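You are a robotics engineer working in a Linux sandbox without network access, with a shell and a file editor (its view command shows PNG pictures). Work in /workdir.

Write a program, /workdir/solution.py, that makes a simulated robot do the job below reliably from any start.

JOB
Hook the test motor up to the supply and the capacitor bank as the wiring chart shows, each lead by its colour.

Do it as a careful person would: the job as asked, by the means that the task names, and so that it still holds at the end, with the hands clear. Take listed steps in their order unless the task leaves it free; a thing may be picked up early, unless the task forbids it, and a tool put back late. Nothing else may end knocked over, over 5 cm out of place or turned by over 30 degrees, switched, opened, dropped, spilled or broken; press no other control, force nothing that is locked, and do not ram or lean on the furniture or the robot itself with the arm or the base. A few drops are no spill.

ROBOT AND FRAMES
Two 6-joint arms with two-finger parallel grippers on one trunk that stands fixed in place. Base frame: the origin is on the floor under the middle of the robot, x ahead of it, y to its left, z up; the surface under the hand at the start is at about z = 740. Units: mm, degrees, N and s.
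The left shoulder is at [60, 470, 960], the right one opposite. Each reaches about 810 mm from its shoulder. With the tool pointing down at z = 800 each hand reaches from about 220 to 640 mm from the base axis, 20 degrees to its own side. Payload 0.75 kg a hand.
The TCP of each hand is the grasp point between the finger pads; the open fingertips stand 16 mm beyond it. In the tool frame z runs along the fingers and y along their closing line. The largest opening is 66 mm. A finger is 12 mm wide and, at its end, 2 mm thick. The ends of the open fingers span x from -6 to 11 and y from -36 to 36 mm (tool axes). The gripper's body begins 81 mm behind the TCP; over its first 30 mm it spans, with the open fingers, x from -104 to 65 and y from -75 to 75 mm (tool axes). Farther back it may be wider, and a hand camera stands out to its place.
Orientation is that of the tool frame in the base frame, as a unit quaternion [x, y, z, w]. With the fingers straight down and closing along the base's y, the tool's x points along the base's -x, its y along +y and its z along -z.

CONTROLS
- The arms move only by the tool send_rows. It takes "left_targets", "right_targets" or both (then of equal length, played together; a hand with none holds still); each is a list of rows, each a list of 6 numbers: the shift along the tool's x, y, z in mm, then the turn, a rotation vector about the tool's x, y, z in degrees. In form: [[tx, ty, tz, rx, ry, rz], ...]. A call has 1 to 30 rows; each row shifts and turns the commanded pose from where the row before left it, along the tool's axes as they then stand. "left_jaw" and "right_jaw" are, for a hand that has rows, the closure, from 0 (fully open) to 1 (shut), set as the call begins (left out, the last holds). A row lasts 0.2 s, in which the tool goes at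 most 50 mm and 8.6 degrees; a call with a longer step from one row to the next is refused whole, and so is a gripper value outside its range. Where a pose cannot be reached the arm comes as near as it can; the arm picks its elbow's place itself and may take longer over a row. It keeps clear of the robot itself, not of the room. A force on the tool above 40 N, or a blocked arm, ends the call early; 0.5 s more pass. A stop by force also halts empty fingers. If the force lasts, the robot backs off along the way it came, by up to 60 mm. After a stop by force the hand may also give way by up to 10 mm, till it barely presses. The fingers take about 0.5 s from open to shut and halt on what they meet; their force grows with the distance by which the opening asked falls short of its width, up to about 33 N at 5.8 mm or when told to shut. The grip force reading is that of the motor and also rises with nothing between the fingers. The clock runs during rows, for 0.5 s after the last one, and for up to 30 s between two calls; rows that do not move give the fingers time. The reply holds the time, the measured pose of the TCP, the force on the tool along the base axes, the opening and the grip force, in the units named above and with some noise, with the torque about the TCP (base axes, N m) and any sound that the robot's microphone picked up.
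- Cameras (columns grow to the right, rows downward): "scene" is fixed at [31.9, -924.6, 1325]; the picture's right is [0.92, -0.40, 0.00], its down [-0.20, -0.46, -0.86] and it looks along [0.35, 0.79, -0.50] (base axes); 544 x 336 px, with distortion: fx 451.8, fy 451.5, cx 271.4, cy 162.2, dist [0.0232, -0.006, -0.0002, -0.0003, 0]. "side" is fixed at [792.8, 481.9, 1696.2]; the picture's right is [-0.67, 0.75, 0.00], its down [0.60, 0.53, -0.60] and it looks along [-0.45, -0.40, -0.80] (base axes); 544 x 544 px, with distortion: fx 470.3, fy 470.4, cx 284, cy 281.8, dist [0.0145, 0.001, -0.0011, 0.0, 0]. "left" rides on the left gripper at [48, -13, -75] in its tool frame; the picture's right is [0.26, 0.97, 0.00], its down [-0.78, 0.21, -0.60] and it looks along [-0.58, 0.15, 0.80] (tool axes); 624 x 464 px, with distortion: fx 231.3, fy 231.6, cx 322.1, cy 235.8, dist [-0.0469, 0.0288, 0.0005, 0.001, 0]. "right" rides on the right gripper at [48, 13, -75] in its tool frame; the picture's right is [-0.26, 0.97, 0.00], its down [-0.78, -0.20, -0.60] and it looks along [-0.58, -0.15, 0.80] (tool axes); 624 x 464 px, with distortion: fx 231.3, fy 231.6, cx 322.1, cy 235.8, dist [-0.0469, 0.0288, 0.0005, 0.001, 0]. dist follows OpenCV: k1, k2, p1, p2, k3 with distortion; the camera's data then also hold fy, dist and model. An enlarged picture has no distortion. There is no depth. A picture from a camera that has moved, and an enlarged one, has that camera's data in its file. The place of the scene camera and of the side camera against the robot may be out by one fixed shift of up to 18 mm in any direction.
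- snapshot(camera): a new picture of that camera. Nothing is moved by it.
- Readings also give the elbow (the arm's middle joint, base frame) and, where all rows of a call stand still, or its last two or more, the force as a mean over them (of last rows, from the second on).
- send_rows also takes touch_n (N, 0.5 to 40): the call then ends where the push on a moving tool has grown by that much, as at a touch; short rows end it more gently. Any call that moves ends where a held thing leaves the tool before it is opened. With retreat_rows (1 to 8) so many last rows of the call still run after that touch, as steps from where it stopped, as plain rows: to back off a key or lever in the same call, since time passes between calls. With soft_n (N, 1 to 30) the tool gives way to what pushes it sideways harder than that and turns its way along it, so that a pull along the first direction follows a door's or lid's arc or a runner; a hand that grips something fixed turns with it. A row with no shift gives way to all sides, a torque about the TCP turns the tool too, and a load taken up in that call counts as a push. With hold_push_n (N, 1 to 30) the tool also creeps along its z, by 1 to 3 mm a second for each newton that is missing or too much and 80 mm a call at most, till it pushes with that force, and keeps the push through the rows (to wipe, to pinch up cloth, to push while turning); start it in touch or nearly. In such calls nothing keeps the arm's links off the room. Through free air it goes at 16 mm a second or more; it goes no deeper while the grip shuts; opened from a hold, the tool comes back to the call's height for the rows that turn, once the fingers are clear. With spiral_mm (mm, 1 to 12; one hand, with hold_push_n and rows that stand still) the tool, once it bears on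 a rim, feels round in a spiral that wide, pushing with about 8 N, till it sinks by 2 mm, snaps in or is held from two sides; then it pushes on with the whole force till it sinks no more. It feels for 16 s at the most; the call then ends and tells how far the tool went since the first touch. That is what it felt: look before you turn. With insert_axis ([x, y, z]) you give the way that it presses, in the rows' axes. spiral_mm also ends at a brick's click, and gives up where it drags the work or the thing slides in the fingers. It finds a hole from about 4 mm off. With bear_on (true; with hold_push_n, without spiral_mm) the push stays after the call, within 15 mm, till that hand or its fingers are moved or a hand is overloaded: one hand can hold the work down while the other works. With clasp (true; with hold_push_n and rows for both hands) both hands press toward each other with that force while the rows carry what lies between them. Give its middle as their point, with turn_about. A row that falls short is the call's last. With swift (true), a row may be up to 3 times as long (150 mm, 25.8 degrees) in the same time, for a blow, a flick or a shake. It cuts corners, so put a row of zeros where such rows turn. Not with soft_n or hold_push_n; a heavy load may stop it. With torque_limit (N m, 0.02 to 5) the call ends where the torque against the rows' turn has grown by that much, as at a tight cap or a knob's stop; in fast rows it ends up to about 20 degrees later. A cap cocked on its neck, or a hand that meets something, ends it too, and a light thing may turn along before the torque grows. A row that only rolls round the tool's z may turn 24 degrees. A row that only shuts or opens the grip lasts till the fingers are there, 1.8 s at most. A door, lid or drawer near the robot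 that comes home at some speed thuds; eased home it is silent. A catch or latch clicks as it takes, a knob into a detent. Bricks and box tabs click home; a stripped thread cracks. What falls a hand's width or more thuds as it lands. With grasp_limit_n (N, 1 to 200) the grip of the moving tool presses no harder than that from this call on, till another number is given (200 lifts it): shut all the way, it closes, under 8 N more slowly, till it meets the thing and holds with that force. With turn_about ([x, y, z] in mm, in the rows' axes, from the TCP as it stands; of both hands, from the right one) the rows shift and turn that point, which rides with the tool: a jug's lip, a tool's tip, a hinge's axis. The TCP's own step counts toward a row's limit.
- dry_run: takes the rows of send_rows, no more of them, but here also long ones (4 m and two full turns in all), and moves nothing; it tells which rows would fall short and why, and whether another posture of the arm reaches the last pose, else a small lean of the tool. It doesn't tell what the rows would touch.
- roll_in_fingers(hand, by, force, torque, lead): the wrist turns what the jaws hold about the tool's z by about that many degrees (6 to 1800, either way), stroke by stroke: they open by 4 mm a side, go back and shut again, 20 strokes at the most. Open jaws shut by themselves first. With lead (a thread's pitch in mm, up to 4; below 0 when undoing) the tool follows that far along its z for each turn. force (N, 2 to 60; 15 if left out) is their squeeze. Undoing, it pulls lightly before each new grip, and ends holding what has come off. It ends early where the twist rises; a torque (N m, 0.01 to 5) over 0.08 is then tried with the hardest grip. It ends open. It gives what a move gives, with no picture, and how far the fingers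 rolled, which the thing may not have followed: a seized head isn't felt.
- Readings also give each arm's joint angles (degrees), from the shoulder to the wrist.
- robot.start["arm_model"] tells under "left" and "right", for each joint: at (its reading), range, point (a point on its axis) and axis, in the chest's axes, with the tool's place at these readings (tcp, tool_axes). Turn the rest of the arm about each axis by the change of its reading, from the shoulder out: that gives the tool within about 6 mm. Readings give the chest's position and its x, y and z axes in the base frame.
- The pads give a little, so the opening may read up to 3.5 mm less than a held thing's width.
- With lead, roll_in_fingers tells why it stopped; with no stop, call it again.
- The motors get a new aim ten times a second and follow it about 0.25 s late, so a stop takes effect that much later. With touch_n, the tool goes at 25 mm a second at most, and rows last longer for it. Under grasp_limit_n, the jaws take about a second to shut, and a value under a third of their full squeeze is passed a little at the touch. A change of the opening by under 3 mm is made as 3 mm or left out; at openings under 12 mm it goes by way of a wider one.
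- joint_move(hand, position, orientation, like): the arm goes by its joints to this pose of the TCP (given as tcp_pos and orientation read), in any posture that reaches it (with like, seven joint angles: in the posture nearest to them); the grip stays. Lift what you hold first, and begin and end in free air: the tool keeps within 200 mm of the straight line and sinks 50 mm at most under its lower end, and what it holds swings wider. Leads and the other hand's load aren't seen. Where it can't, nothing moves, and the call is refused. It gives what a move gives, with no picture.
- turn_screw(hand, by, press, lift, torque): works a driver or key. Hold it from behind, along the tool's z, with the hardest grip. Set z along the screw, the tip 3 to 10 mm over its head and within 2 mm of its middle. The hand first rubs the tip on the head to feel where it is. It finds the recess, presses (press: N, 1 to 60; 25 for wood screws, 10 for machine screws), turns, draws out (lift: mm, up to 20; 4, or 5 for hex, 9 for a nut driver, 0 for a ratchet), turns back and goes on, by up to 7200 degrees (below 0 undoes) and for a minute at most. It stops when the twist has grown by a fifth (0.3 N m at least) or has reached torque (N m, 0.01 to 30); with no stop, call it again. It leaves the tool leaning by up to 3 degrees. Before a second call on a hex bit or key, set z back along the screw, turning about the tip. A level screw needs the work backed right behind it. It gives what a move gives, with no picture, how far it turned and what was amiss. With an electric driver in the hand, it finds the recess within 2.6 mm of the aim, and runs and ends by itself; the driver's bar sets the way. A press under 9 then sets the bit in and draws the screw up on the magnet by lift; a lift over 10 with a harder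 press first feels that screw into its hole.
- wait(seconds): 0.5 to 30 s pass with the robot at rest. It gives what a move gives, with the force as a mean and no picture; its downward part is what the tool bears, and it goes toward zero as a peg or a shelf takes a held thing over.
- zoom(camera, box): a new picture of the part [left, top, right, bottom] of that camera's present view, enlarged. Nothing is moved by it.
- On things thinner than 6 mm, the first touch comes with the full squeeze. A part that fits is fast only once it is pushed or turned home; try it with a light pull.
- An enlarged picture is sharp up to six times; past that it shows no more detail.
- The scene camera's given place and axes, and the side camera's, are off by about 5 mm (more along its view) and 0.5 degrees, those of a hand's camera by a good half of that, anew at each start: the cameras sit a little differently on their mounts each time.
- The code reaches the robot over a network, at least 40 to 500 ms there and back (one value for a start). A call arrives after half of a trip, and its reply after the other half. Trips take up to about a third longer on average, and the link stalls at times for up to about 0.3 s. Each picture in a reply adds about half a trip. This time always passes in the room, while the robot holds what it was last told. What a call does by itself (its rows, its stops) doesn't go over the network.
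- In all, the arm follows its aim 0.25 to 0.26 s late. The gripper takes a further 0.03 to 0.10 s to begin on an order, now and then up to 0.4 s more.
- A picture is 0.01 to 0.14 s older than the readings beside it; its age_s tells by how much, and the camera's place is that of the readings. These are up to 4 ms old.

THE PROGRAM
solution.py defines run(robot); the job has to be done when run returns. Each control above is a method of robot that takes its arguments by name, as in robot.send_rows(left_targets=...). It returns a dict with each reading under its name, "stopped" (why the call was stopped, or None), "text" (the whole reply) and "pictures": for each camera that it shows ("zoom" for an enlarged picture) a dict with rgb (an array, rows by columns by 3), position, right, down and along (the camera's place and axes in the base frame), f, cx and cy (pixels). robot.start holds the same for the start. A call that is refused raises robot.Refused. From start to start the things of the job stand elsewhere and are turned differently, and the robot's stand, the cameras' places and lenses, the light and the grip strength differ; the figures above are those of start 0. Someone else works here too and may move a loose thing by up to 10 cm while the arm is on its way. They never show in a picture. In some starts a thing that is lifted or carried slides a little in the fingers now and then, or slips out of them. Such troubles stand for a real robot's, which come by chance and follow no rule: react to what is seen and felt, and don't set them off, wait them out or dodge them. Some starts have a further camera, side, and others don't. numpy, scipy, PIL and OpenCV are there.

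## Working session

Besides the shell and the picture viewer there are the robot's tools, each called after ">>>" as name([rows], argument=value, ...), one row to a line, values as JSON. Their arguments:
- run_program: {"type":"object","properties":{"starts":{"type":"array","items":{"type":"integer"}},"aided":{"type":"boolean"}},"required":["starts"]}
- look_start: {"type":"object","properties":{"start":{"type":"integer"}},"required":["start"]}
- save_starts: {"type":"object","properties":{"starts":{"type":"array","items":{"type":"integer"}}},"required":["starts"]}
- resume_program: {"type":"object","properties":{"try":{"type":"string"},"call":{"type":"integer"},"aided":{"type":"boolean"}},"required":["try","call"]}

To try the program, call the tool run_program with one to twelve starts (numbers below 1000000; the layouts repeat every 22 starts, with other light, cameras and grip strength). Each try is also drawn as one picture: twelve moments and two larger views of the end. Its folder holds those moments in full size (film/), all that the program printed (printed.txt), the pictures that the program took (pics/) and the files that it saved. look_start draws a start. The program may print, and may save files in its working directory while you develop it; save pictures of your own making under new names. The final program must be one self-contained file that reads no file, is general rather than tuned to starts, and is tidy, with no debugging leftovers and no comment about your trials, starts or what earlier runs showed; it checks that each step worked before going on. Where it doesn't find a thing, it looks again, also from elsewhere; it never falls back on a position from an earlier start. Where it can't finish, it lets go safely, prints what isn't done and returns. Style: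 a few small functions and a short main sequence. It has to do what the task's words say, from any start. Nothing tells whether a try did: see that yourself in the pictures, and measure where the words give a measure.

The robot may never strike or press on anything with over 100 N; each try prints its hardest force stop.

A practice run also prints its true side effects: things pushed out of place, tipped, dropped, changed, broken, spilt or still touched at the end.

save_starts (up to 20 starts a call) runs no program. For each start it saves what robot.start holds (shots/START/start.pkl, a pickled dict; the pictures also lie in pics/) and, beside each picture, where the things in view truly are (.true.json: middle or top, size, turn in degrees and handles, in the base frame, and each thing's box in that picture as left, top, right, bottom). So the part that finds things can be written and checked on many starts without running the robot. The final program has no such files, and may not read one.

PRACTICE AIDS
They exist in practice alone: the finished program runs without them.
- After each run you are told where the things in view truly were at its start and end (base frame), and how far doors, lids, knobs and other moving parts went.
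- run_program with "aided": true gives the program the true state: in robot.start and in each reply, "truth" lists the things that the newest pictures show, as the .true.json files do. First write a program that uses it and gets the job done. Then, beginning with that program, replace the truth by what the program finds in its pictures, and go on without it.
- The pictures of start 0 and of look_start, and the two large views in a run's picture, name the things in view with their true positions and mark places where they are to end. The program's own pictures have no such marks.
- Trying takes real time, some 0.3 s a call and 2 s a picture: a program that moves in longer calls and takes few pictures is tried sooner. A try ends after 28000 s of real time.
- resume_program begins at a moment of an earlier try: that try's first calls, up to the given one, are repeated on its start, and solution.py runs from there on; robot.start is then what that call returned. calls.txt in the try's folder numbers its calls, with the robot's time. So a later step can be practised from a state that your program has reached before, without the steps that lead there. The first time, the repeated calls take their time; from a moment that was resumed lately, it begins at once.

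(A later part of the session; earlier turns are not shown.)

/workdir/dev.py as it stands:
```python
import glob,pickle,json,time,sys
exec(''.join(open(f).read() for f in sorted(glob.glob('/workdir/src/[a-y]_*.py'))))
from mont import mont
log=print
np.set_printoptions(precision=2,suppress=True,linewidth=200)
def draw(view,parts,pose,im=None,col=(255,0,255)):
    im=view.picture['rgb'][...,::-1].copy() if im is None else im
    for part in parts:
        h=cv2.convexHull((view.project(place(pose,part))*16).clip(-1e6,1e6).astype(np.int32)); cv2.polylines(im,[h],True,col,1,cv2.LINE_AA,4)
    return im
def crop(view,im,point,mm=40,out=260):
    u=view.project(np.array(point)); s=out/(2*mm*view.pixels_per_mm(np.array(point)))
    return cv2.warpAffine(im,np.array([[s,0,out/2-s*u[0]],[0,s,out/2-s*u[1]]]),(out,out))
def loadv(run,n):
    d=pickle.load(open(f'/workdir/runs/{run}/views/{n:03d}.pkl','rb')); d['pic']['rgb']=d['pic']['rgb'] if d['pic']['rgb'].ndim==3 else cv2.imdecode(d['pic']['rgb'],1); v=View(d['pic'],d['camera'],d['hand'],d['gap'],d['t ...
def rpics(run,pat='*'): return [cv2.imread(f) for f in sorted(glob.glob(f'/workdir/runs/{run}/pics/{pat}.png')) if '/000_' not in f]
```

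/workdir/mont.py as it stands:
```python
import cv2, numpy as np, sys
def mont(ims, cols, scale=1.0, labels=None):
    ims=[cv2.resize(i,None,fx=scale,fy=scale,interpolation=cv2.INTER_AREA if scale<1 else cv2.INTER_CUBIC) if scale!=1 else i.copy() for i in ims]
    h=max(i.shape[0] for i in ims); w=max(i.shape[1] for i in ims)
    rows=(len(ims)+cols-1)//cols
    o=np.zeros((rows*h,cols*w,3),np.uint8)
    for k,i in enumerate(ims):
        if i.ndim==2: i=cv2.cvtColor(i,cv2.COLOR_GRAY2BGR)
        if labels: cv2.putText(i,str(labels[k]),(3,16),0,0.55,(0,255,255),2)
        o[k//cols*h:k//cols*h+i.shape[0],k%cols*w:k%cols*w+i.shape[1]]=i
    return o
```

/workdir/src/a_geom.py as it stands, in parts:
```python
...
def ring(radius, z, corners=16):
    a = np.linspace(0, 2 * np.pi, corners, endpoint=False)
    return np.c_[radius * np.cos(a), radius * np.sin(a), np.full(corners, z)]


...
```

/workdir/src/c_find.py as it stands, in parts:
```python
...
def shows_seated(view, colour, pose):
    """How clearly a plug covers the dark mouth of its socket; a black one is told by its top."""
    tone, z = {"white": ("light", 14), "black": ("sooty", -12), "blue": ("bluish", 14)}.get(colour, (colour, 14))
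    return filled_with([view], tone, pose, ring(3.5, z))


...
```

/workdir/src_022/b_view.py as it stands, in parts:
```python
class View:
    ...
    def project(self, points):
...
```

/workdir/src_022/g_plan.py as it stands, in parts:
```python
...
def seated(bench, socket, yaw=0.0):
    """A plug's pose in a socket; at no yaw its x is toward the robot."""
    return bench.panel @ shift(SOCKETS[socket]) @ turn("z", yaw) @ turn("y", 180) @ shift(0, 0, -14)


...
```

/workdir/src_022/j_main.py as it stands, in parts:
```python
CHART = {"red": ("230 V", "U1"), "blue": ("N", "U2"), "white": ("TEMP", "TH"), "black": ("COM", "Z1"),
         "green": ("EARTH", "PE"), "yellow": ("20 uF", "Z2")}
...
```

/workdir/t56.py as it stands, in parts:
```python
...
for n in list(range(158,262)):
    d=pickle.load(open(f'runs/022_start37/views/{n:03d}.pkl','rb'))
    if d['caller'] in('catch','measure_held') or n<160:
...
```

```bash
cd /workdir && cat src/i_act.py src/j_main.py
```

```text
def touch_down(arm, pose):
    """Lowers the hand to a pose, and on till the fingertips rest lightly on what is under them."""
    for depth in (1.5, 4, 6):
        goal = arm.toward(shift(-depth * UP) @ pose)
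        drive({arm: arm.commands([goal])}, speed=30)
        if arm.pose[2, 3] > pose[2, 3] - depth + 1.5:
            break
    log('  down', untwist(inv(pose) @ arm.pose), (arm.pose - pose)[2, 3], arm.force)
    drive({arm: [arm.joints - SAG + np.sign(goal - arm.joints) * SLACK]}, speed=30)


def close_on(arm, grip):
    """Shuts the fingers; tells whether they have a plug by two of its faces, and nothing else."""
    arm.grip(0)
    log('  gap', arm.gap)
    if not 10.5 < arm.gap < 13.5:
        return False
    arm.held = arm.meant = inv(grip)
    return True


def measure_held(arm, colour):
    """Sees where the plug is between the fingers, and whether it is still held firmly; tells whether it showed well."""
    if not 10 < arm.gap < 14:
        arm.firm = False
        raise Setback(f"the plug has slipped, the fingers are {arm.gap} mm apart")
    view = arm.look(place(arm.pose @ arm.held, (0, 0, 4)), 64)
    pose, quality = fit_held(view, view.hand @ arm.meant)
    x, _, z, _, tilt, _ = untwist(inv(view.hand @ arm.meant) @ pose)
    log('  held', view.n, untwist(inv(view.hand @ arm.meant) @ pose), quality, arm.gap)
    if quality < 0.56:
        return False
    arm.held, arm.firm = inv(view.hand) @ pose, arm.firm and x > -7 and abs(z) < 8 and abs(tilt) < 22
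    return True


def let_go(arm, gap=25):
    """Opens the fingers a little and draws them back along their length."""
    arm.grip(gap)
    arm.move(*(arm.toward(arm.pose @ shift(0, 0, -way)) for way in (20, 45, 70, 95)), speed=80)


def hover(hand, height):
    """A hand's pose raised within the plane between its fingers."""
    way = UP - hand[2, 1] * hand[:3, 1]
    return shift(height * way / way[2]) @ hand


def pick(bench, colour, way):
    """Takes a lying plug, looking again on the way down, and lifts it a little."""
    arm, plug, grip = way.arm, way.plug, hand_on_plug(*way.grip)
    send_home(bench, bench.other(arm))
    arm.grip(OPENING)
    travel(bench, arm, arm.toward(hover(plug @ grip, 40), way.posture))
    arm.settle(hover(plug @ grip, 40), within=3, tries=1)
    for width, height in ((90, 14), (64, 6)):
        views = [loose_view(bench, arm, plug[:3, 3], width)]
        spots = spot_lying(views, colour, plug[:3, 3], 40, [plug[2, 3] - 6.5])
        spots = [s for s in spots if norm((s[1] - plug)[:3, 3]) < 12 and s[1][:3, 2] @ plug[:3, 2] > 0.7]
        score, middle = (spots[0][0], spots[0][1][:3, 3]) if spots else (0.7, plug[:3, 3])
        seen = measure_lying(views, colour, score, frame(plug[:3, :3], middle), (1.5, 3, 3, 6, 4, 8))
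        log('  hover', views[0].n, None if seen is None else untwist(inv(way.plug) @ seen))
        if seen is None:
            raise Setback("the plug is not where it was")
        plug = levelled(seen)
        arm.settle(hover(plug @ grip, height), within=height / 4)
    touch_down(arm, plug @ grip)
    for _ in range(2):
        if close_on(arm, hand_on_plug(way.grip[0])):
            arm.move(arm.displaced(arm.joints, 45 * UP), speed=80)
            arm.firm = way.grip[0] >= 28
            if arm.firm and not measure_held(arm, colour):
                arm.firm = False
            return
        arm.grip(OPENING)
        arm.move(arm.displaced(arm.joints, 4.5 * UP), speed=30)
    raise Setback("the fingers did not close on the plug alone")


def roll_over(arm, position, posture):
    """Rolls the hand as it is to be in a posture, with the fingers down so that the cord stays clear of the gripper."""
    arm.move(*straight_path(arm, upright(arm, arm.joints, position)), upright(arm, posture, position), speed=150)
    side_view('rolled')


def lift_clear(bench, arm, lead):
    """Lifts a lead by its plug till it hangs free, circling once so that it sheds any lead that lay on it."""
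    top = raised_posture(bench, arm, lead)
    spot = np.array([max(arm.pose[0, 3] - 50, 260), arm.pose[1, 3], bench.table + lead.hang + 65])
    roll_over(arm, spot - 230 * UP, top)
    circle = [arm.displaced(top, spot + point - arm.forward(top)[:3, 3]) for point in [0, *ring(60, 0, 8) * (-1, 1, 1), 0]]
    arm.move(*straight_path(arm, circle[0]), speed=130)
    side_view('lifted')
    arm.move(*circle[1:], arm.displaced(circle[0], 110 * UP), speed=200)
    side_view('circled')


# Where the hand stands (back, away from the robot, up), how much it looks at, and how far the plug may then be off.
CATCH_VIEWS = [((112, 38, 124), 230, None), ((112, -22, 124), 230, (25, 25, 35)), ((55, -15, 70), 130, (6, 4, 5)),
               ((32, 0, 38), 90, (3, 2, 2))]


def catch(arm, colour, position):
    """Takes a plug that hangs about at a position, looking at it on the way in."""
    plug, views = hanging(arm, position), []
    for (back, ahead, up), width, doubt in CATCH_VIEWS:
        arm.move(arm.toward(plug @ shift(back, ahead * arm.side, -up) @ CATCH), speed=100)
        views.append(arm.look(plug[:3, 3], width))
        if doubt:
            seen, quality = measure_hanging(views[-3:], colour, plug, doubt)
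            if quality < 1.1:
                raise Setback("the hanging plug is not in sight")
            plug = hanging(arm, seen[:3, 3])
    turned = untwist(inv(plug) @ seen)[3:]
    plug = plug @ twist((0, 0, 0, *(turned - turned.clip(-4, 4)).clip(-18, 18)))
    arm.move(arm.toward(plug @ shift(14, 0, -12) @ CATCH), speed=80)
    arm.settle(plug @ CATCH, within=1.2, speed=50, tries=3)
    log('  catch', untwist(inv(plug @ CATCH) @ arm.pose), arm.joints)
    if not close_on(arm, CATCH):
        let_go(arm, 36)
        raise Setback("the fingers did not close on the hanging plug")
    arm.firm = True


def change_places(bench, lead, giver, taker):
    """Raises the plug that one hand holds while the other brings its plug down under it and lets it hang."""
    meeting = meeting_place(bench, giver, lead)
    middle = meeting + (0, -80 * giver.side, 30)
    move({giver: straight_path(giver, giver.displaced(giver.joints, middle - giver.pose[:3, 3])),
          taker: straight_path(taker, facing_posture(taker, middle + leeway(taker, lead, 30, 260, 40)))}, 150)
    top = raised_posture(bench, giver, lead)
    roll_over(giver, middle + leeway(giver, lead, 20, 10, 200), top)
    move({giver: straight_path(giver, top), taker: straight_path(taker, facing_posture(taker, meeting + 35 * UP))}, 120)
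    side_view('changed')
    let_go(taker, 36)


def hand_over(bench, lead, giver):
    """Raises a lead by the plug that one hand holds, has the other take the lower plug afresh, and comes down again."""
    taker, meeting = bench.other(giver), meeting_place(bench, giver, lead)
    if taker.held is not None:
        change_places(bench, lead, giver, taker)
    else:
        if giver.pose[2, 3] < meeting[2] + lead.hang - 120:
            send_home(bench, taker)
            lift_clear(bench, giver, lead)
        giver.move(*straight_path(giver, raised_posture(bench, giver, lead)), speed=150)
        taker.grip(36)
    travel(bench, taker, facing_posture(taker, meeting + (38, 112 * taker.side, 139)))
    giver.read(giver.robot.wait(seconds=3))
    if giver.gap < 2:
        raise Setback("the lead has slipped out of the fingers")
    catch(taker, lead.colour, meeting + 15 * UP)
    caught = (taker.pose @ taker.held)[:3, 3]
    lead.hang = (giver.pose @ giver.held)[2, 3] - caught[2]
    log('  hang', lead.hang, caught - meeting)
    aside = giver.solve(shift(caught + leeway(giver, lead, 110, 250, 70)) @ hand_pose(180, -45))
    roll_over(giver, caught + leeway(giver, lead, 60, 200, 220), aside)
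    giver.move(*straight_path(giver, aside), speed=150)
    side_view('aside')
    for arm in (taker, giver):
        if arm.firm:
            measure_held(arm, lead.colour)


def can_plug(bench, arm, socket):
    return arm.firm and plugging_way(bench, arm, socket, arm.held)[0] > -35


def waiting_posture(bench, arm, lead, other_socket):
    """Where a hand keeps its plug while the other works at its socket: aside and behind, with the cord slack."""
    spot = place(bench.panel, SOCKETS[other_socket] + 125 * UP) + leeway(arm, lead, 45, 285, 0)
    return arm.displaced(arm.joints, spot - arm.pose[:3, 3])


def carry_over(bench, arm, lead, socket):
    """Brings a held plug over its socket, so that the slack of its cord falls to the rear; gives its yaw."""
    other = bench.other(arm)
    score, q, yaw = plugging_way(bench, arm, socket, arm.held)
    log('  carry', socket, arm.joints, q, yaw, score)
    if other.held is None:
        hand = arm.forward(q)
        behind = shift(hand[:3, 3] + (45, 0, 110)) @ turn("y", 25) @ frame(hand[:3, :3])
        arm.move(*straight_path(arm, arm.toward(behind, q)), arm.displaced(q, 65 * UP), speed=120)
    else:
        move({arm: straight_path(arm, arm.displaced(q, 100 * UP)),
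              other: straight_path(other, waiting_posture(bench, other, lead, socket))}, 150)
    side_view('carried')
    return yaw


def sight_socket(bench, arm, socket, yaw):
    """A plug's pose in a socket as the hand's camera has it from close by."""
    view = loose_view(bench, arm)
    if arm.held is not None:
        view.hide(PLUG, [view.hand @ arm.held])
    panel, shares = fit_shape([view], SOCKET_RINGS, bench.panel, (2, 2, 2, 0.7, 0.7, 0.7), dark_edge, (2.5, 1.5, 0.7))
    goal = panel @ inv(bench.panel) @ seated(bench, socket, yaw)
    log('  aim', view.n, (goal - seated(bench, socket, yaw))[:3, 3], untwist(inv(bench.panel) @ panel)[3:], (shares > 0.6).sum(), shares[list(SOCKETS).index(socket)])
    return goal


def aim_at(bench, arm, colour, socket, yaw, offset, sliding):
    """Brings the pin just over the mouth of its socket; gives the plug's pose when home.

    The pin stands off by offset (mm) toward the camera, and by what it will slide under a push of sliding (N).
    """
    goal, seen = seated(bench, socket, yaw), False
    for height in (24, 9):
        arm.settle(goal @ shift(0, 0, 14 - height), arm.held @ shift(0, 0, 28), within=height / 5, tries=3)
        seen |= measure_held(arm, colour)
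        if not arm.firm:
            break
        goal = sight_socket(bench, arm, socket, yaw)
    if not (seen and arm.firm):
        arm.firm = False
        raise Setback("the plug does not sit well between the fingers")
    tip = arm.held @ shift(0, 0, 28)
    upstream = shift(-sliding * arm.give(tip) * (1, 1, 0))
    log('  upstream', goal[:3, :3].T @ upstream[:3, 3])
    arm.settle(upstream @ goal @ shift(offset, 0, 11), tip, within=1.0, speed=30, tries=3)
    return goal


def pin_in(arm, goal):
    """Where the tip of the pin is from the mouth of its socket; it is 14 mm deep when the plug is home."""
    return place(inv(goal) @ arm.pose @ arm.held, (0, 0, 28)) - (0, 0, 14)


def feel_in(arm, goal):
    """Feels round for the hole with the pin; tells whether it has sunk in where the hole is."""
    log('  over', pin_in(arm, goal), arm.reply['clock'])
    with suppress(Setback):
        send({arm: np.zeros((3, 6))}, hold_push_n=9, spiral_mm=7, insert_axis=(-arm.pose[2, :3]).tolist())
    x, y, depth = pin_in(arm, goal)
    log('  felt', pin_in(arm, goal), arm.force, arm.reply['clock'], arm.heard)
    return depth > 4.5 and np.hypot((x + 1.7) / 4, (y - 0.2) / 2.5) < 1


# The force (N) of each push, and how the hand is rocked about the pin for it (degrees about x and y).
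PUSHES = [(14, 0, 0), (20, 0, 0), (25, 0, 0), (29, 0, 0), (32, 0, 0), (33, 0, 4), (33, 0, -4), (34, 2, 0), (34, -2, 0), (35.5, 0, 0)]


def press_home(arm, goal):
    """Feels the pin into the socket and pushes straight down till it snaps in; tells whether it did."""
    arm.heard, point, aim = "", arm.held @ shift(0, 0, 22), arm.pose @ arm.held
    for force, *rocking in PUSHES if feel_in(arm, goal) else []:
        if "snap" in arm.heard or norm(pin_in(arm, goal)[:2]) > 7:
            break
        arm.bear(-force * UP, aim @ twist((0, 0, 0, *rocking, 0)), point)
        log('  press', force, pin_in(arm, goal), arm.force, arm.heard)
    for force in (8, 2, 0):
        if arm.force[2] > force:
            arm.bear(-force * UP, aim, point)
    log('  unload', pin_in(arm, goal), arm.force, arm.heard)
    return arm.heard.rfind("snap") > arm.heard.rfind("pop")


def draw_out(arm, goal):
    """Pulls the held plug straight up, ever harder, and lifts it; tells whether its pin has left the socket."""
    aim = arm.pose @ arm.held
    for force in (6, 12, 17, 21, 24, 27, 0, 20, 25, 30, 0):
        if pin_in(arm, goal)[2] < -2:
            break
        if force and pin_in(arm, goal)[2] > 3:
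            arm.bear(force * UP, aim, arm.held)
        else:
            with suppress(Setback):
                arm.move(arm.displaced(arm.joints, 28 * UP), speed=50)
        log('  pull', force, pin_in(arm, goal), arm.force, arm.gap, arm.heard)
    return pin_in(arm, goal)[2] < -2 and arm.gap > 9


def plug_in(bench, arm, lead, socket):
    """Seats the plug that an arm holds, and takes the hand away."""
    yaw = carry_over(bench, arm, lead, socket)
    for offset, sliding in ((-1.4, 2.5), (-3.2, 1), (0.4, 3.5), (-1.4, 0)):  # the distance from the camera is least sure
        goal = aim_at(bench, arm, lead.colour, socket, yaw, offset, sliding)
        home = press_home(arm, goal)
        if home or not draw_out(arm, goal):
            bench.filled[socket] = yaw
            bench.unsure |= set() if home else {socket}
            log(' seated', socket, home)
            let_go(arm)
            side_view('released')
            return send_home(bench, arm)
    arm.firm = False
    raise Setback("the plug does not go in")


def unplug(bench, arm, socket):
    """Draws a plug out of its socket again."""
    yaw = bench.filled[socket]
    arm.grip(26)
    hand = seated(bench, socket, yaw) @ CATCH
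    travel(bench, arm, arm.toward(hand @ shift(0, 0, -60), arm.solve(hand)))
    goal = sight_socket(bench, arm, socket, yaw)
    for way in (22, 0):
        arm.settle(goal @ CATCH @ shift(0, 0, -way), within=1.5, speed=50, tries=3)
    bench.unsure.add(socket)
    arm.grip(0)
    log('  gap', arm.gap)
    arm.held = arm.meant = inv(CATCH)
    if arm.gap > 9 and not draw_out(arm, goal):
        let_go(arm)
        raise Setback("the plug does not come out")
    del bench.filled[socket]
    bench.unsure.remove(socket)
    arm.move(arm.displaced(arm.joints, 45 * UP), speed=80)
    if arm.gap < 9:
        raise Setback("the plug is no longer in its socket")
    arm.firm = arm.gap < 13.5


CHART = {"red": ("230 V", "U1"), "blue": ("N", "U2"), "white": ("TEMP", "TH"), "black": ("COM", "Z1"),
         "green": ("EARTH", "PE"), "yellow": ("20 uF", "Z2")}


def recover(bench):
    """After a setback: backs low hands off, and notes which hand has lost its plug."""
    for arm in bench.arms.values():
        with suppress(Setback):
            if arm.pose[2, 3] < bench.table + 150:
                arm.move(arm.displaced(arm.joints, 30 * UP), speed=60)
        arm.read(arm.robot.wait(seconds=0.5))
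        with suppress(Setback):
            if arm.gap < 2:
                arm.grip(OPENING)


def advance(bench, lead):
    """Takes the next step toward having both plugs of a lead in their sockets."""
    sockets = share_out(bench, CHART[lead.colour])
    waiting = [arm for arm, socket in sockets.items() if socket not in bench.filled]
    holding = [arm for arm in waiting if arm.held is not None]
    ready = [arm for arm in holding if can_plug(bench, arm, sockets[arm])]
    unsure = [arm for arm, socket in sockets.items() if socket in bench.unsure]
    if ready == waiting and not unsure:
        plug_in(bench, ready[0], lead, sockets[ready[0]])
    elif len(waiting) < 2:
        arm = (unsure or [bench.other(waiting[0])])[0]
        for other in holding:
            other.move(*straight_path(other, waiting_posture(bench, other, lead, sockets[arm])), speed=120)
        if not holding:
            send_home(bench, bench.other(arm))
        unplug(bench, arm, sockets[arm])
    elif holding:
        hand_over(bench, lead, (ready or sorted(holding, key=lambda arm: arm.pose[2, 3]))[0])
    else:
        way = find_lead(bench, lead)
        log(' plan', way.score, way.arm.name, way.grip, way.posture)
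        lead.last_seen = way.plug[:3, 3]
        pick(bench, lead.colour, way)


def missing(bench, colour):
    return [socket for socket in CHART[colour] if socket not in bench.filled or socket in bench.unsure]


def connect(bench, lead):
    """Gets both plugs of a lead into their sockets, or lays it down after too many setbacks."""
    limit = lead.setbacks + 8
    for _ in range(40):
        if not missing(bench, lead.colour) or lead.setbacks >= limit:
            break
        checkpoint(lead.colour)
        try:
            advance(bench, lead)
        except Setback as setback:
            log(' setback', setback)
            overview('setback')
            lead.setbacks += 1
            recover(bench)
    overview(lead.colour)
    for arm in bench.arms.values():
        if arm.held is not None:
            with suppress(Setback):
                put_down(bench, arm, lead)


def put_down(bench, arm, lead):
    """Lays a held plug on the bench in front of the boxes."""
    middle = np.mean([SOCKETS[socket][1] for socket in CHART[lead.colour]])
    lead.last_seen = place(bench.panel, (-125, middle + 110 * arm.side, -BOX_HEIGHT))
    down = upright(arm, arm.joints, lead.last_seen + 35 * UP)
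    try:
        arm.move(*straight_path(arm, arm.displaced(down, 130 * UP)), down, speed=100)
    finally:
        let_go(arm, 40)
    send_home(bench, arm)


def inspect(bench):
    """Looks the sockets over from either side, and takes note of any that has lost its plug."""
    for arm in bench.arms.values():
        send_home(bench, bench.other(arm))
        turns = [(heading * arm.side, lean) for heading in (-150, -120, 180) for lean in (5, 15, 25)]
        for q in viewpoints(bench, arm, place(bench.panel, (-20, 60 * arm.side, 0)), 290, turns)[:1]:
            travel(bench, arm, q)
            view = arm.look(place(bench.panel, (-20, 70 * arm.side, 0)), 260)
            _, shares = fit_shape([view], SOCKET_RINGS, bench.panel, (2, 2, 2, 0.7, 0.7, 0.7), dark_edge, (2.5, 1.5, 0.7))
            log('  inspect', view.n, {s: round(share, 1) for s, share in zip(SOCKETS, shares)})
            for socket, share in zip(SOCKETS, shares):
                if share > 0.85:
                    bench.filled.pop(socket, None)
                    bench.unsure.discard(socket)
        send_home(bench, arm)


def run(robot):
    bench = Bench({name: Arm(robot, name) for name in ("left", "right")})
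    try:
        get_bearings(bench)
        log(untwist(bench.panel), *[a.errors for a in bench.arms.values()])
        leads = [SimpleNamespace(colour=colour, hang=LONGEST, setbacks=0, last_seen=None) for colour in wiring_order(bench, CHART)]
        bench.leads = leads; log([lead.colour for lead in leads])
        wire(bench, leads)
    except Setback as setback:
        print("Stopped:", setback)
    for colour in CHART:
        for socket in missing(bench, colour):
            print(f"Not done: the {colour} lead is not plugged into {socket}.")


def wire(bench, leads):
    for _ in range(3):
        for lead in leads:
            if missing(bench, lead.colour):
                connect(bench, lead)
        with suppress(Setback):
            inspect(bench)
        if not any(missing(bench, lead.colour) for lead in leads):
            break
```

```bash
cd /workdir && cat exp/hook.py mk.sh mock.py t63.py edit.py
```

```text
# ---- dev hooks
import pickle,sys,os,time
np.set_printoptions(precision=1,suppress=True,linewidth=200)
_log=open('log.txt','w',buffering=1); _views=[]; _state={'calls':0,'bench':None,'robot':None}
def log(*a): print(*[round(float(x),2) if isinstance(x,(float,np.floating)) else x for x in a],file=_log)
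_look=Arm.look
def _look2(self,*a,**k):
    v=_look(self,*a,**k); os.makedirs('views',exist_ok=True); v.n=len(_views); b=_state['bench']; f=sys._getframe(1)
    pic=dict(v.picture); pic['rgb']=cv2.imencode('.png',pic['rgb'])[1]
    pickle.dump(dict(pic=pic,camera=v.camera,hand=v.hand,gap=v.gap,tint=v.tint,arm=self.name,q=self.joints,cmd=self.command,mount=self.mount,clock=self.reply['clock'],args=a,
        truth=_state.get('truth'),held=self.held,meant=self.meant,panel=b and b.panel,filled=b and dict(b.filled),caller=f.f_code.co_name,loc={k:x for k,x in f.f_locals.items() if isinstance(x,(str,np.ndarray,int,float))}),open('views/%03d.pkl'%v.n,'wb')); _views.append(1)
    return v
Arm.look=_look2
class _Count:
    def __init__(s,r): s.r=r; s.start=r.start; s.Refused=r.Refused
    def __getattr__(s,n):
        f=getattr(s.r,n)
        def g(**k):
            _state['calls']+=1; r=f(**k)
            if 'truth' in r: _state['truth']=r['truth']
            if r.get('stopped'): log('  !! stopped',n,r['stopped'].split('):')[-1][:60],sys._getframe(3).f_code.co_name)
            for l in r.get('text','').splitlines():
                if not l.startswith(('left','right','chest','clock','scene','side','zoom','force stops','stopped','heard')) and 'stops so far' not in l and l.strip() and n not in('snapshot','zoom'): log('  ..',l[:200])
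            return r
        return g
_ainit=Arm.__init__
def _ainit2(self,robot,name):
    if _state['robot'] is None: _state['robot']=_Count(robot)
    _ainit(self,_state['robot'],name)
Arm.__init__=_ainit2
_binit=Bench.__init__
def _binit2(self,*a): _binit(self,*a); _state['bench']=self
Bench.__init__=_binit2
def checkpoint(tag):
    b=_state['bench']; r=_state['robot'].wait(seconds=0.5); log('CHECKPOINT',tag,'call',_state['calls'],'clock',r['clock'],'view',len(_views))
    pickle.dump((_state['calls'],{k:v for k,v in b.__dict__.items() if k!='arms'},{n:{k:v for k,v in a.__dict__.items() if k!='robot'} for n,a in b.arms.items()}),open('cp_%d.pkl'%_state['calls'],'wb'))
def restore(robot,path):
    _state['calls'],B,A=pickle.load(open(path,'rb')); _state['robot']=_Count(robot); arms={}
    for n,d in A.items(): a=arms[n]=Arm.__new__(Arm); a.__dict__.update(d); a.robot=_state['robot']
    b=Bench(arms); b.__dict__.update(B); return b
def overview(tag=''):
    r=_state['robot']; b=_state['bench']; cam='side' if 'side' in r.start.get('pictures',{}) else 'scene'
    p=r.start['pictures'].get(cam)
    if p is None: return
    v=View(p); c=v.project(place(b.panel,(0,0,0))); h=v.pixels_per_mm(b.panel[:3,3])*330
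    im=r.zoom(camera=cam,box=[int(max(c[0]-h,0)),int(max(c[1]-h*.85,0)),int(min(c[0]+h,v.size[0])),int(min(c[1]+h*.75,v.size[1]))])['pictures']['zoom']['rgb']
    os.makedirs('over',exist_ok=True); cv2.imwrite('over/%04d_%s.jpg'%(_state['calls'],tag.replace(' ','')),im[...,::-1])
def side_view(tag):
    r=_state['robot']; cam='side' if 'side' in r.start.get('pictures',{}) or 'side' in _state.get('cams',()) else 'scene'
    os.makedirs('over',exist_ok=True); im=r.snapshot(camera=cam)['pictures'][cam]['rgb']; cv2.imwrite('over/%04d_%s.jpg'%(_state['calls'],tag),im[...,::-1])
#!/bin/bash
cd /workdir; cat src/[a-y]_*.py exp/hook.py "$@" > solution.py; python3 -m py_compile solution.py
"""kinematic stand-in: python3 mock.py [start]; runs solution.py in /tmp/mock"""
import pickle,runpy,os,sys,numpy as np
from scipy.spatial.transform import Rotation
st=sys.argv[1] if len(sys.argv)>1 else '0'
os.makedirs('/tmp/mock'+st,exist_ok=True); os.chdir('/tmp/mock'+st)
S=runpy.run_path('/workdir/solution.py')
class Rb:
    class Refused(Exception): pass
    def __init__(s):
        s.start=pickle.load(open(f'/workdir/shots/{st}/start.pkl','rb')); s.arms={n:S['Arm'].__new__(S['Arm']) for n in('left','right')}; [S['_ainit'](a,s,n) for n,a in s.arms.items()]; s.r={k:v for k,v in s.start.items() if k!='pictures'}; s.n=0
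    def rep(s):
        s.n+=1
        for n,a in s.arms.items():
            q=a.command+S['SAG']; T=a.chain(q); a.joints=q
            s.r.update({n+'_tcp_pos':T[:3,3].tolist(),n+'_orientation':Rotation.from_matrix(T[:3,:3]).as_quat().tolist(),n+'_joint angles':np.insert(q,2,0).tolist(),n+'_finger_gap':a.gap,n+'_mean force':[0,0,0]})
        return dict(s.r,stopped=None,text="")
    def send_rows(s,**k):
        for n,a in s.arms.items():
            if n+'_jaw' in k: a.gap=max(66*(1-k[n+'_jaw']),11.9)
            R=k.get(n+'_targets',[]); assert len(R)<=30
            for r in R:
                assert np.linalg.norm(r[:3])<=50 and np.linalg.norm(r[3:])<=8.6,r
                a.command=a.toward(a.chain(a.command)@S['twist'](r),a.command)
        return s.rep()
    def wait(s,seconds): return s.rep()
    def joint_move(s,hand,position,orientation,like):
        s.arms[hand].command=np.delete(like,2); return s.rep()
    def snapshot(s,camera):
        p=dict(s.start['pictures'][camera])
        if camera in s.arms:
            c=s.arms[camera].pose@s.arms[camera].mount; p.update(position=c[:3,3],right=c[:3,0],down=c[:3,1],along=c[:3,2])
        return dict(pictures={camera:p})
    def zoom(s,camera,box): return dict(pictures={'zoom':s.snapshot(camera)['pictures'][camera]})
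    def wait(s,seconds): return s.rep()
G=S['run'].__globals__; U2=pickle.load(open('/workdir/U2.pkl','rb')); PL=pickle.load(open('/workdir/plugs.pkl','rb'))[int(st)%22]
def gb(b):
    b.panel=G['shift'](*U2[int(st)%22][:2],788)
    for a in b.arms.values(): a.tint=np.zeros(3); a.swing(G['home'](a))
G['get_bearings']=gb
G['spot_lying']=lambda v,c,m,r,f:[(1.4,p) for k,p in PL if k==c and np.abs(p[:2,3]-m[:2]).max()<r]
G['measure_lying']=lambda v,c,s,g,*a:g
G['overview']=G['side_view']=lambda t='':None
G['fit_shape']=lambda v,parts,g,*a,**k:(g,np.ones(len(parts)))
HANG=float(sys.argv[2]) if len(sys.argv)>2 else 459
FAIL=float(sys.argv[3]) if len(sys.argv)>3 else 0
rng=np.random.default_rng(int(st)); shift,place,inv,norm=G['shift'],G['place'],G['inv'],G['norm']
def mh(v,c,g,d):
    b=G['_state']['bench']; top=max((a for a in b.arms.values() if a.held is not None),key=lambda a:a.pose[2,3]); p=g.copy(); p[:3,3]=(top.pose@top.held)[:3,3]+(18,0,-HANG); return p,2.0
G['measure_hanging']=mh
G['fit_held']=lambda v,c,m:(m,2.0)
_b=G['Arm'].bear
def bear(s,f,*a): r=_b(s,f*0.02,*a); s.heard='snap'*int(rng.random()>FAIL) if s.heard=='' and f[2]<-10 else s.heard; s.heard+=' '; return r
G['Arm'].bear=bear
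G['feel_in']=lambda a,g:True
def draw_out(a,g): a.move(a.displaced(a.joints,28*G['UP'])); return True
G['draw_out']=draw_out
G['inspect']=lambda b:None
worst={}
def note(k,v):
    f=sys._getframe(); names=[]
    while f: names.append(f.f_code.co_name); f=f.f_back
    who=[n for n in names if n in('roll_over','change_places','carry_over','hand_over','catch','unplug','plug_in','lift_clear','pick','advance','put_down','survey','find_lead')]
    key=(k,'/'.join(who[:2])); worst[key]=min(worst.get(key,1e9),v)
def watch(rb):
    b=G['_state']['bench']
    if b is None or b.panel is None or not hasattr(b,'leads'): return
    f=sys._getframe(); lead=None
    while f and lead is None: lead=f.f_locals.get('lead'); f=f.f_back
    P={n:a.chain(a.command+S['SAG']) for n,a in rb.arms.items()}
    H=[place(P[n],G['hand_points'](a.gap)) for n,a in rb.arms.items()]
    note('hands',norm(H[0][:,None]-H[1][None],axis=2).min())
    for n,a in rb.arms.items(): note('room',b.room(P[n],a.gap)); note('elbow',161-(a.command+S['SAG'])[2])
    if lead is None: return
    ends=[P[n]@a.held for n,a in b.arms.items() if a.held is not None]+[G['seated'](b,s) for s in G['CHART'][lead.colour] if s in b.filled]
    if len(ends)==2:
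        e=[place(p,(0,0,-24)) for p in ends]; d=e[1]-e[0]; L=norm(d)
        bend=sum(8*(t-np.sin(t)) for t in (np.arccos(np.clip(-ends[0][:3,2]@d/L,-1,1)),np.arccos(np.clip(ends[1][:3,2]@d/L,-1,1))))
        note('slack',HANG-48-L-bend)
_sr=Rb.send_rows
def sr(s,**k):
    n=max(len(k.get(h+'_targets',[])) for h in s.arms)
    for i in range(0,n,2):
        r=_sr(s,**{a:(v[i:i+2] if a.endswith('targets') else v) for a,v in k.items()}); s.n-=1; watch(s)
    s.n+=1; return r
Rb.send_rows=sr
r=Rb(); S['run'](r); print('mock done',st,r.n,'; '.join(f'{k[0]} {k[1]} {v:.0f}' for k,v in sorted(worst.items()) if v<{'hands':50,'room':0,'slack':30,'elbow':2}[k[0]]))
from dev import *
from multiprocessing import Pool
def one(f):
    run=f.split('/')[1]; n=int(f[-7:-4]); d=pickle.load(open(f,'rb'))
    if d['panel'] is None or n<12 or d['caller'] in('measure_held','catch') or d['held'] is not None: return []
    v=loadv(run,n); b=SimpleNamespace(panel=d['panel']); out=[]
    for c,ss in CHART.items():
        for s in ss:
            p=seated(b,s); u=v.project(p[:3,3]); ray=unit(p[:3,3]-v.camera[:3,3]); ang=np.degrees(np.arccos(-ray[2]))
            if 1.2<v.pixels_per_mm(p[:3,3])<10 and (u>30).all() and (u<v.size-30).all() and ang<45 and (v.cover([place(p,1.3*BODY)])*v.hidden).sum()==0:
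                out.append((c,s in d['filled'],round(float(shows_seated(v,c,p)),2),int(ang),run[-2:],n))
    return out
R=sum(Pool(2).map(one,glob.glob('runs/02[12]_*/views/*.pkl')),[])
for c in CHART:
    for f in(True,False):
        G=sorted([r for r in R if r[0]==c and r[1]==f and (c!='black' or r[3]>22)],key=lambda r:r[2]*(1 if f else -1))
        if G: print(c,f,len(G),np.percentile([r[2] for r in G],[5,25,50,75,95]),[r[2:] for r in G[:4]])
def sub(f,a,b):
    f='/workdir/src/'+f; s=open(f).read(); assert s.count(a)==1,(f,a,s.count(a)); open(f,'w').write(s.replace(a,b))
def cut(f,a,b,new):
    f='/workdir/src/'+f; s=open(f).read(); i=s.index(a); j=s.index(b,i) if b else len(s); open(f,'w').write(s[:i]+new+s[j:])
```

```bash
cd /workdir && cat dev.py && sed -i "s/d\['held'\] is not None/d.get('held') is not None/; s#runs/02\[12\]_#runs/022_#" t63.py && time python3 t63.py
```

```text
import glob,pickle,json,time,sys
exec(''.join(open(f).read() for f in sorted(glob.glob('/workdir/src/[a-y]_*.py'))))
from mont import mont
log=print
np.set_printoptions(precision=2,suppress=True,linewidth=200)
def draw(view,parts,pose,im=None,col=(255,0,255)):
    im=view.picture['rgb'][...,::-1].copy() if im is None else im
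    for part in parts:
        h=cv2.convexHull((view.project(place(pose,part))*16).clip(-1e6,1e6).astype(np.int32)); cv2.polylines(im,[h],True,col,1,cv2.LINE_AA,4)
    return im
def crop(view,im,point,mm=40,out=260):
    u=view.project(np.array(point)); s=out/(2*mm*view.pixels_per_mm(np.array(point)))
    return cv2.warpAffine(im,np.array([[s,0,out/2-s*u[0]],[0,s,out/2-s*u[1]]]),(out,out))
def loadv(run,n):
    d=pickle.load(open(f'/workdir/runs/{run}/views/{n:03d}.pkl','rb')); d['pic']['rgb']=d['pic']['rgb'] if d['pic']['rgb'].ndim==3 else cv2.imdecode(d['pic']['rgb'],1); v=View(d['pic'],d['camera'],d['hand'],d['gap'],d['tint']); v.d=d; v.n=n; return v
def rpics(run,pat='*'): return [cv2.imread(f) for f in sorted(glob.glob(f'/workdir/runs/{run}/pics/{pat}.png')) if '/000_' not in f]
red True 28 [0.99 0.99 0.99 1.   1.  ] [(0.99, 18, '37', 272), (0.99, 30, '37', 338), (0.99, 29, '37', 200), (0.99, 17, '37', 200)]
red False 6 [0. 0. 0. 0. 0.] [(0.0, 37, '48', 13), (0.0, 32, '37', 12), (0.0, 37, '37', 15), (0.0, 37, '25', 13)]
blue True 32 [0.05 0.49 0.62 0.89 0.96] [(0.02, 43, '48', 309), (0.04, 43, '48', 279), (0.05, 43, '48', 313), (0.06, 43, '48', 283)]
blue False 8 [0. 0. 0. 0. 0.] [(0.0, 28, '48', 13), (0.0, 20, '37', 13), (0.0, 31, '37', 12), (0.0, 28, '37', 15)]
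white True 22 [0.99 0.99 0.99 0.99 1.  ] [(0.99, 26, '37', 272), (0.99, 10, '37', 272), (0.99, 26, '37', 338), (0.99, 10, '37', 338)]
white False 5 [0.48 0.5  0.52 0.54 0.82] [(0.89, 18, '48', 225), (0.54, 37, '31', 15), (0.52, 36, '48', 223), (0.5, 37, '37', 15)]
black True 5 [0.98 0.98 0.98 0.99 0.99] [(0.98, 25, '37', 272), (0.98, 24, '37', 338), (0.98, 24, '37', 200), (0.99, 24, '31', 294)]
black False 7 [0.   0.   0.12 0.12 0.14] [(0.15, 39, '48', 283), (0.13, 40, '48', 229), (0.12, 39, '48', 313), (0.12, 40, '48', 231)]
green True 26 [0.74 0.85 0.86 0.97 1.  ] [(0.68, 20, '37', 338), (0.74, 13, '25', 287), (0.75, 17, '48', 224), (0.77, 19, '48', 276)]
green False 15 [0.   0.   0.   0.   0.24] [(0.79, 19, '37', 273), (0.0, 22, '37', 13), (0.0, 25, '37', 279), (0.0, 19, '37', 272)]
yellow True 27 [0.97 0.99 0.99 0.99 1.  ] [(0.89, 20, '37', 338), (0.97, 26, '48', 312), (0.97, 13, '37', 339), (0.98, 27, '48', 282)]
yellow False 18 [0.   0.   0.   0.   0.99] [(0.99, 10, '31', 259), (0.99, 20, '31', 258), (0.0, 4, '48', 61), (0.0, 16, '48', 13)]
real	0m5.352s
user	0m6.760s
sys	0m2.178s
```

```bash
cd /workdir && cat > t64.py <<'E'
from dev import *
L=[('48',309,'blue'),('48',279,'blue'),('37',273,'green'),('31',259,'yellow'),('48',225,'white'),('31',15,'white'),('37',338,'green'),('37',338,'blue')]
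ims=[]
for r,n,c in L:
    v=loadv('022_start'+r,n); b=SimpleNamespace(panel=v.d['panel'])
    for s in CHART[c]:
        p=seated(b,s); u=v.project(p[:3,3])
        if (u>30).all() and (u<v.size-30).all():
            im=draw(v,[ring(3.5,14)],p); im=crop(v,im,p[:3,3],45,220); cv2.putText(im,f'{r}/{n} {c} {s} {s in v.d["filled"]} {shows_seated(v,c,p):.2f}',(2,12),0,0.4,(0,0,255)); ims.append(im)
while len(ims)%5: ims.append(0*ims[0])
cv2.imwrite('v/a.png',np.vstack([np.hstack(ims[i:i+5]) for i in range(0,len(ims),5)]))
E
python3 t64.py
```

```text
(no output)
```

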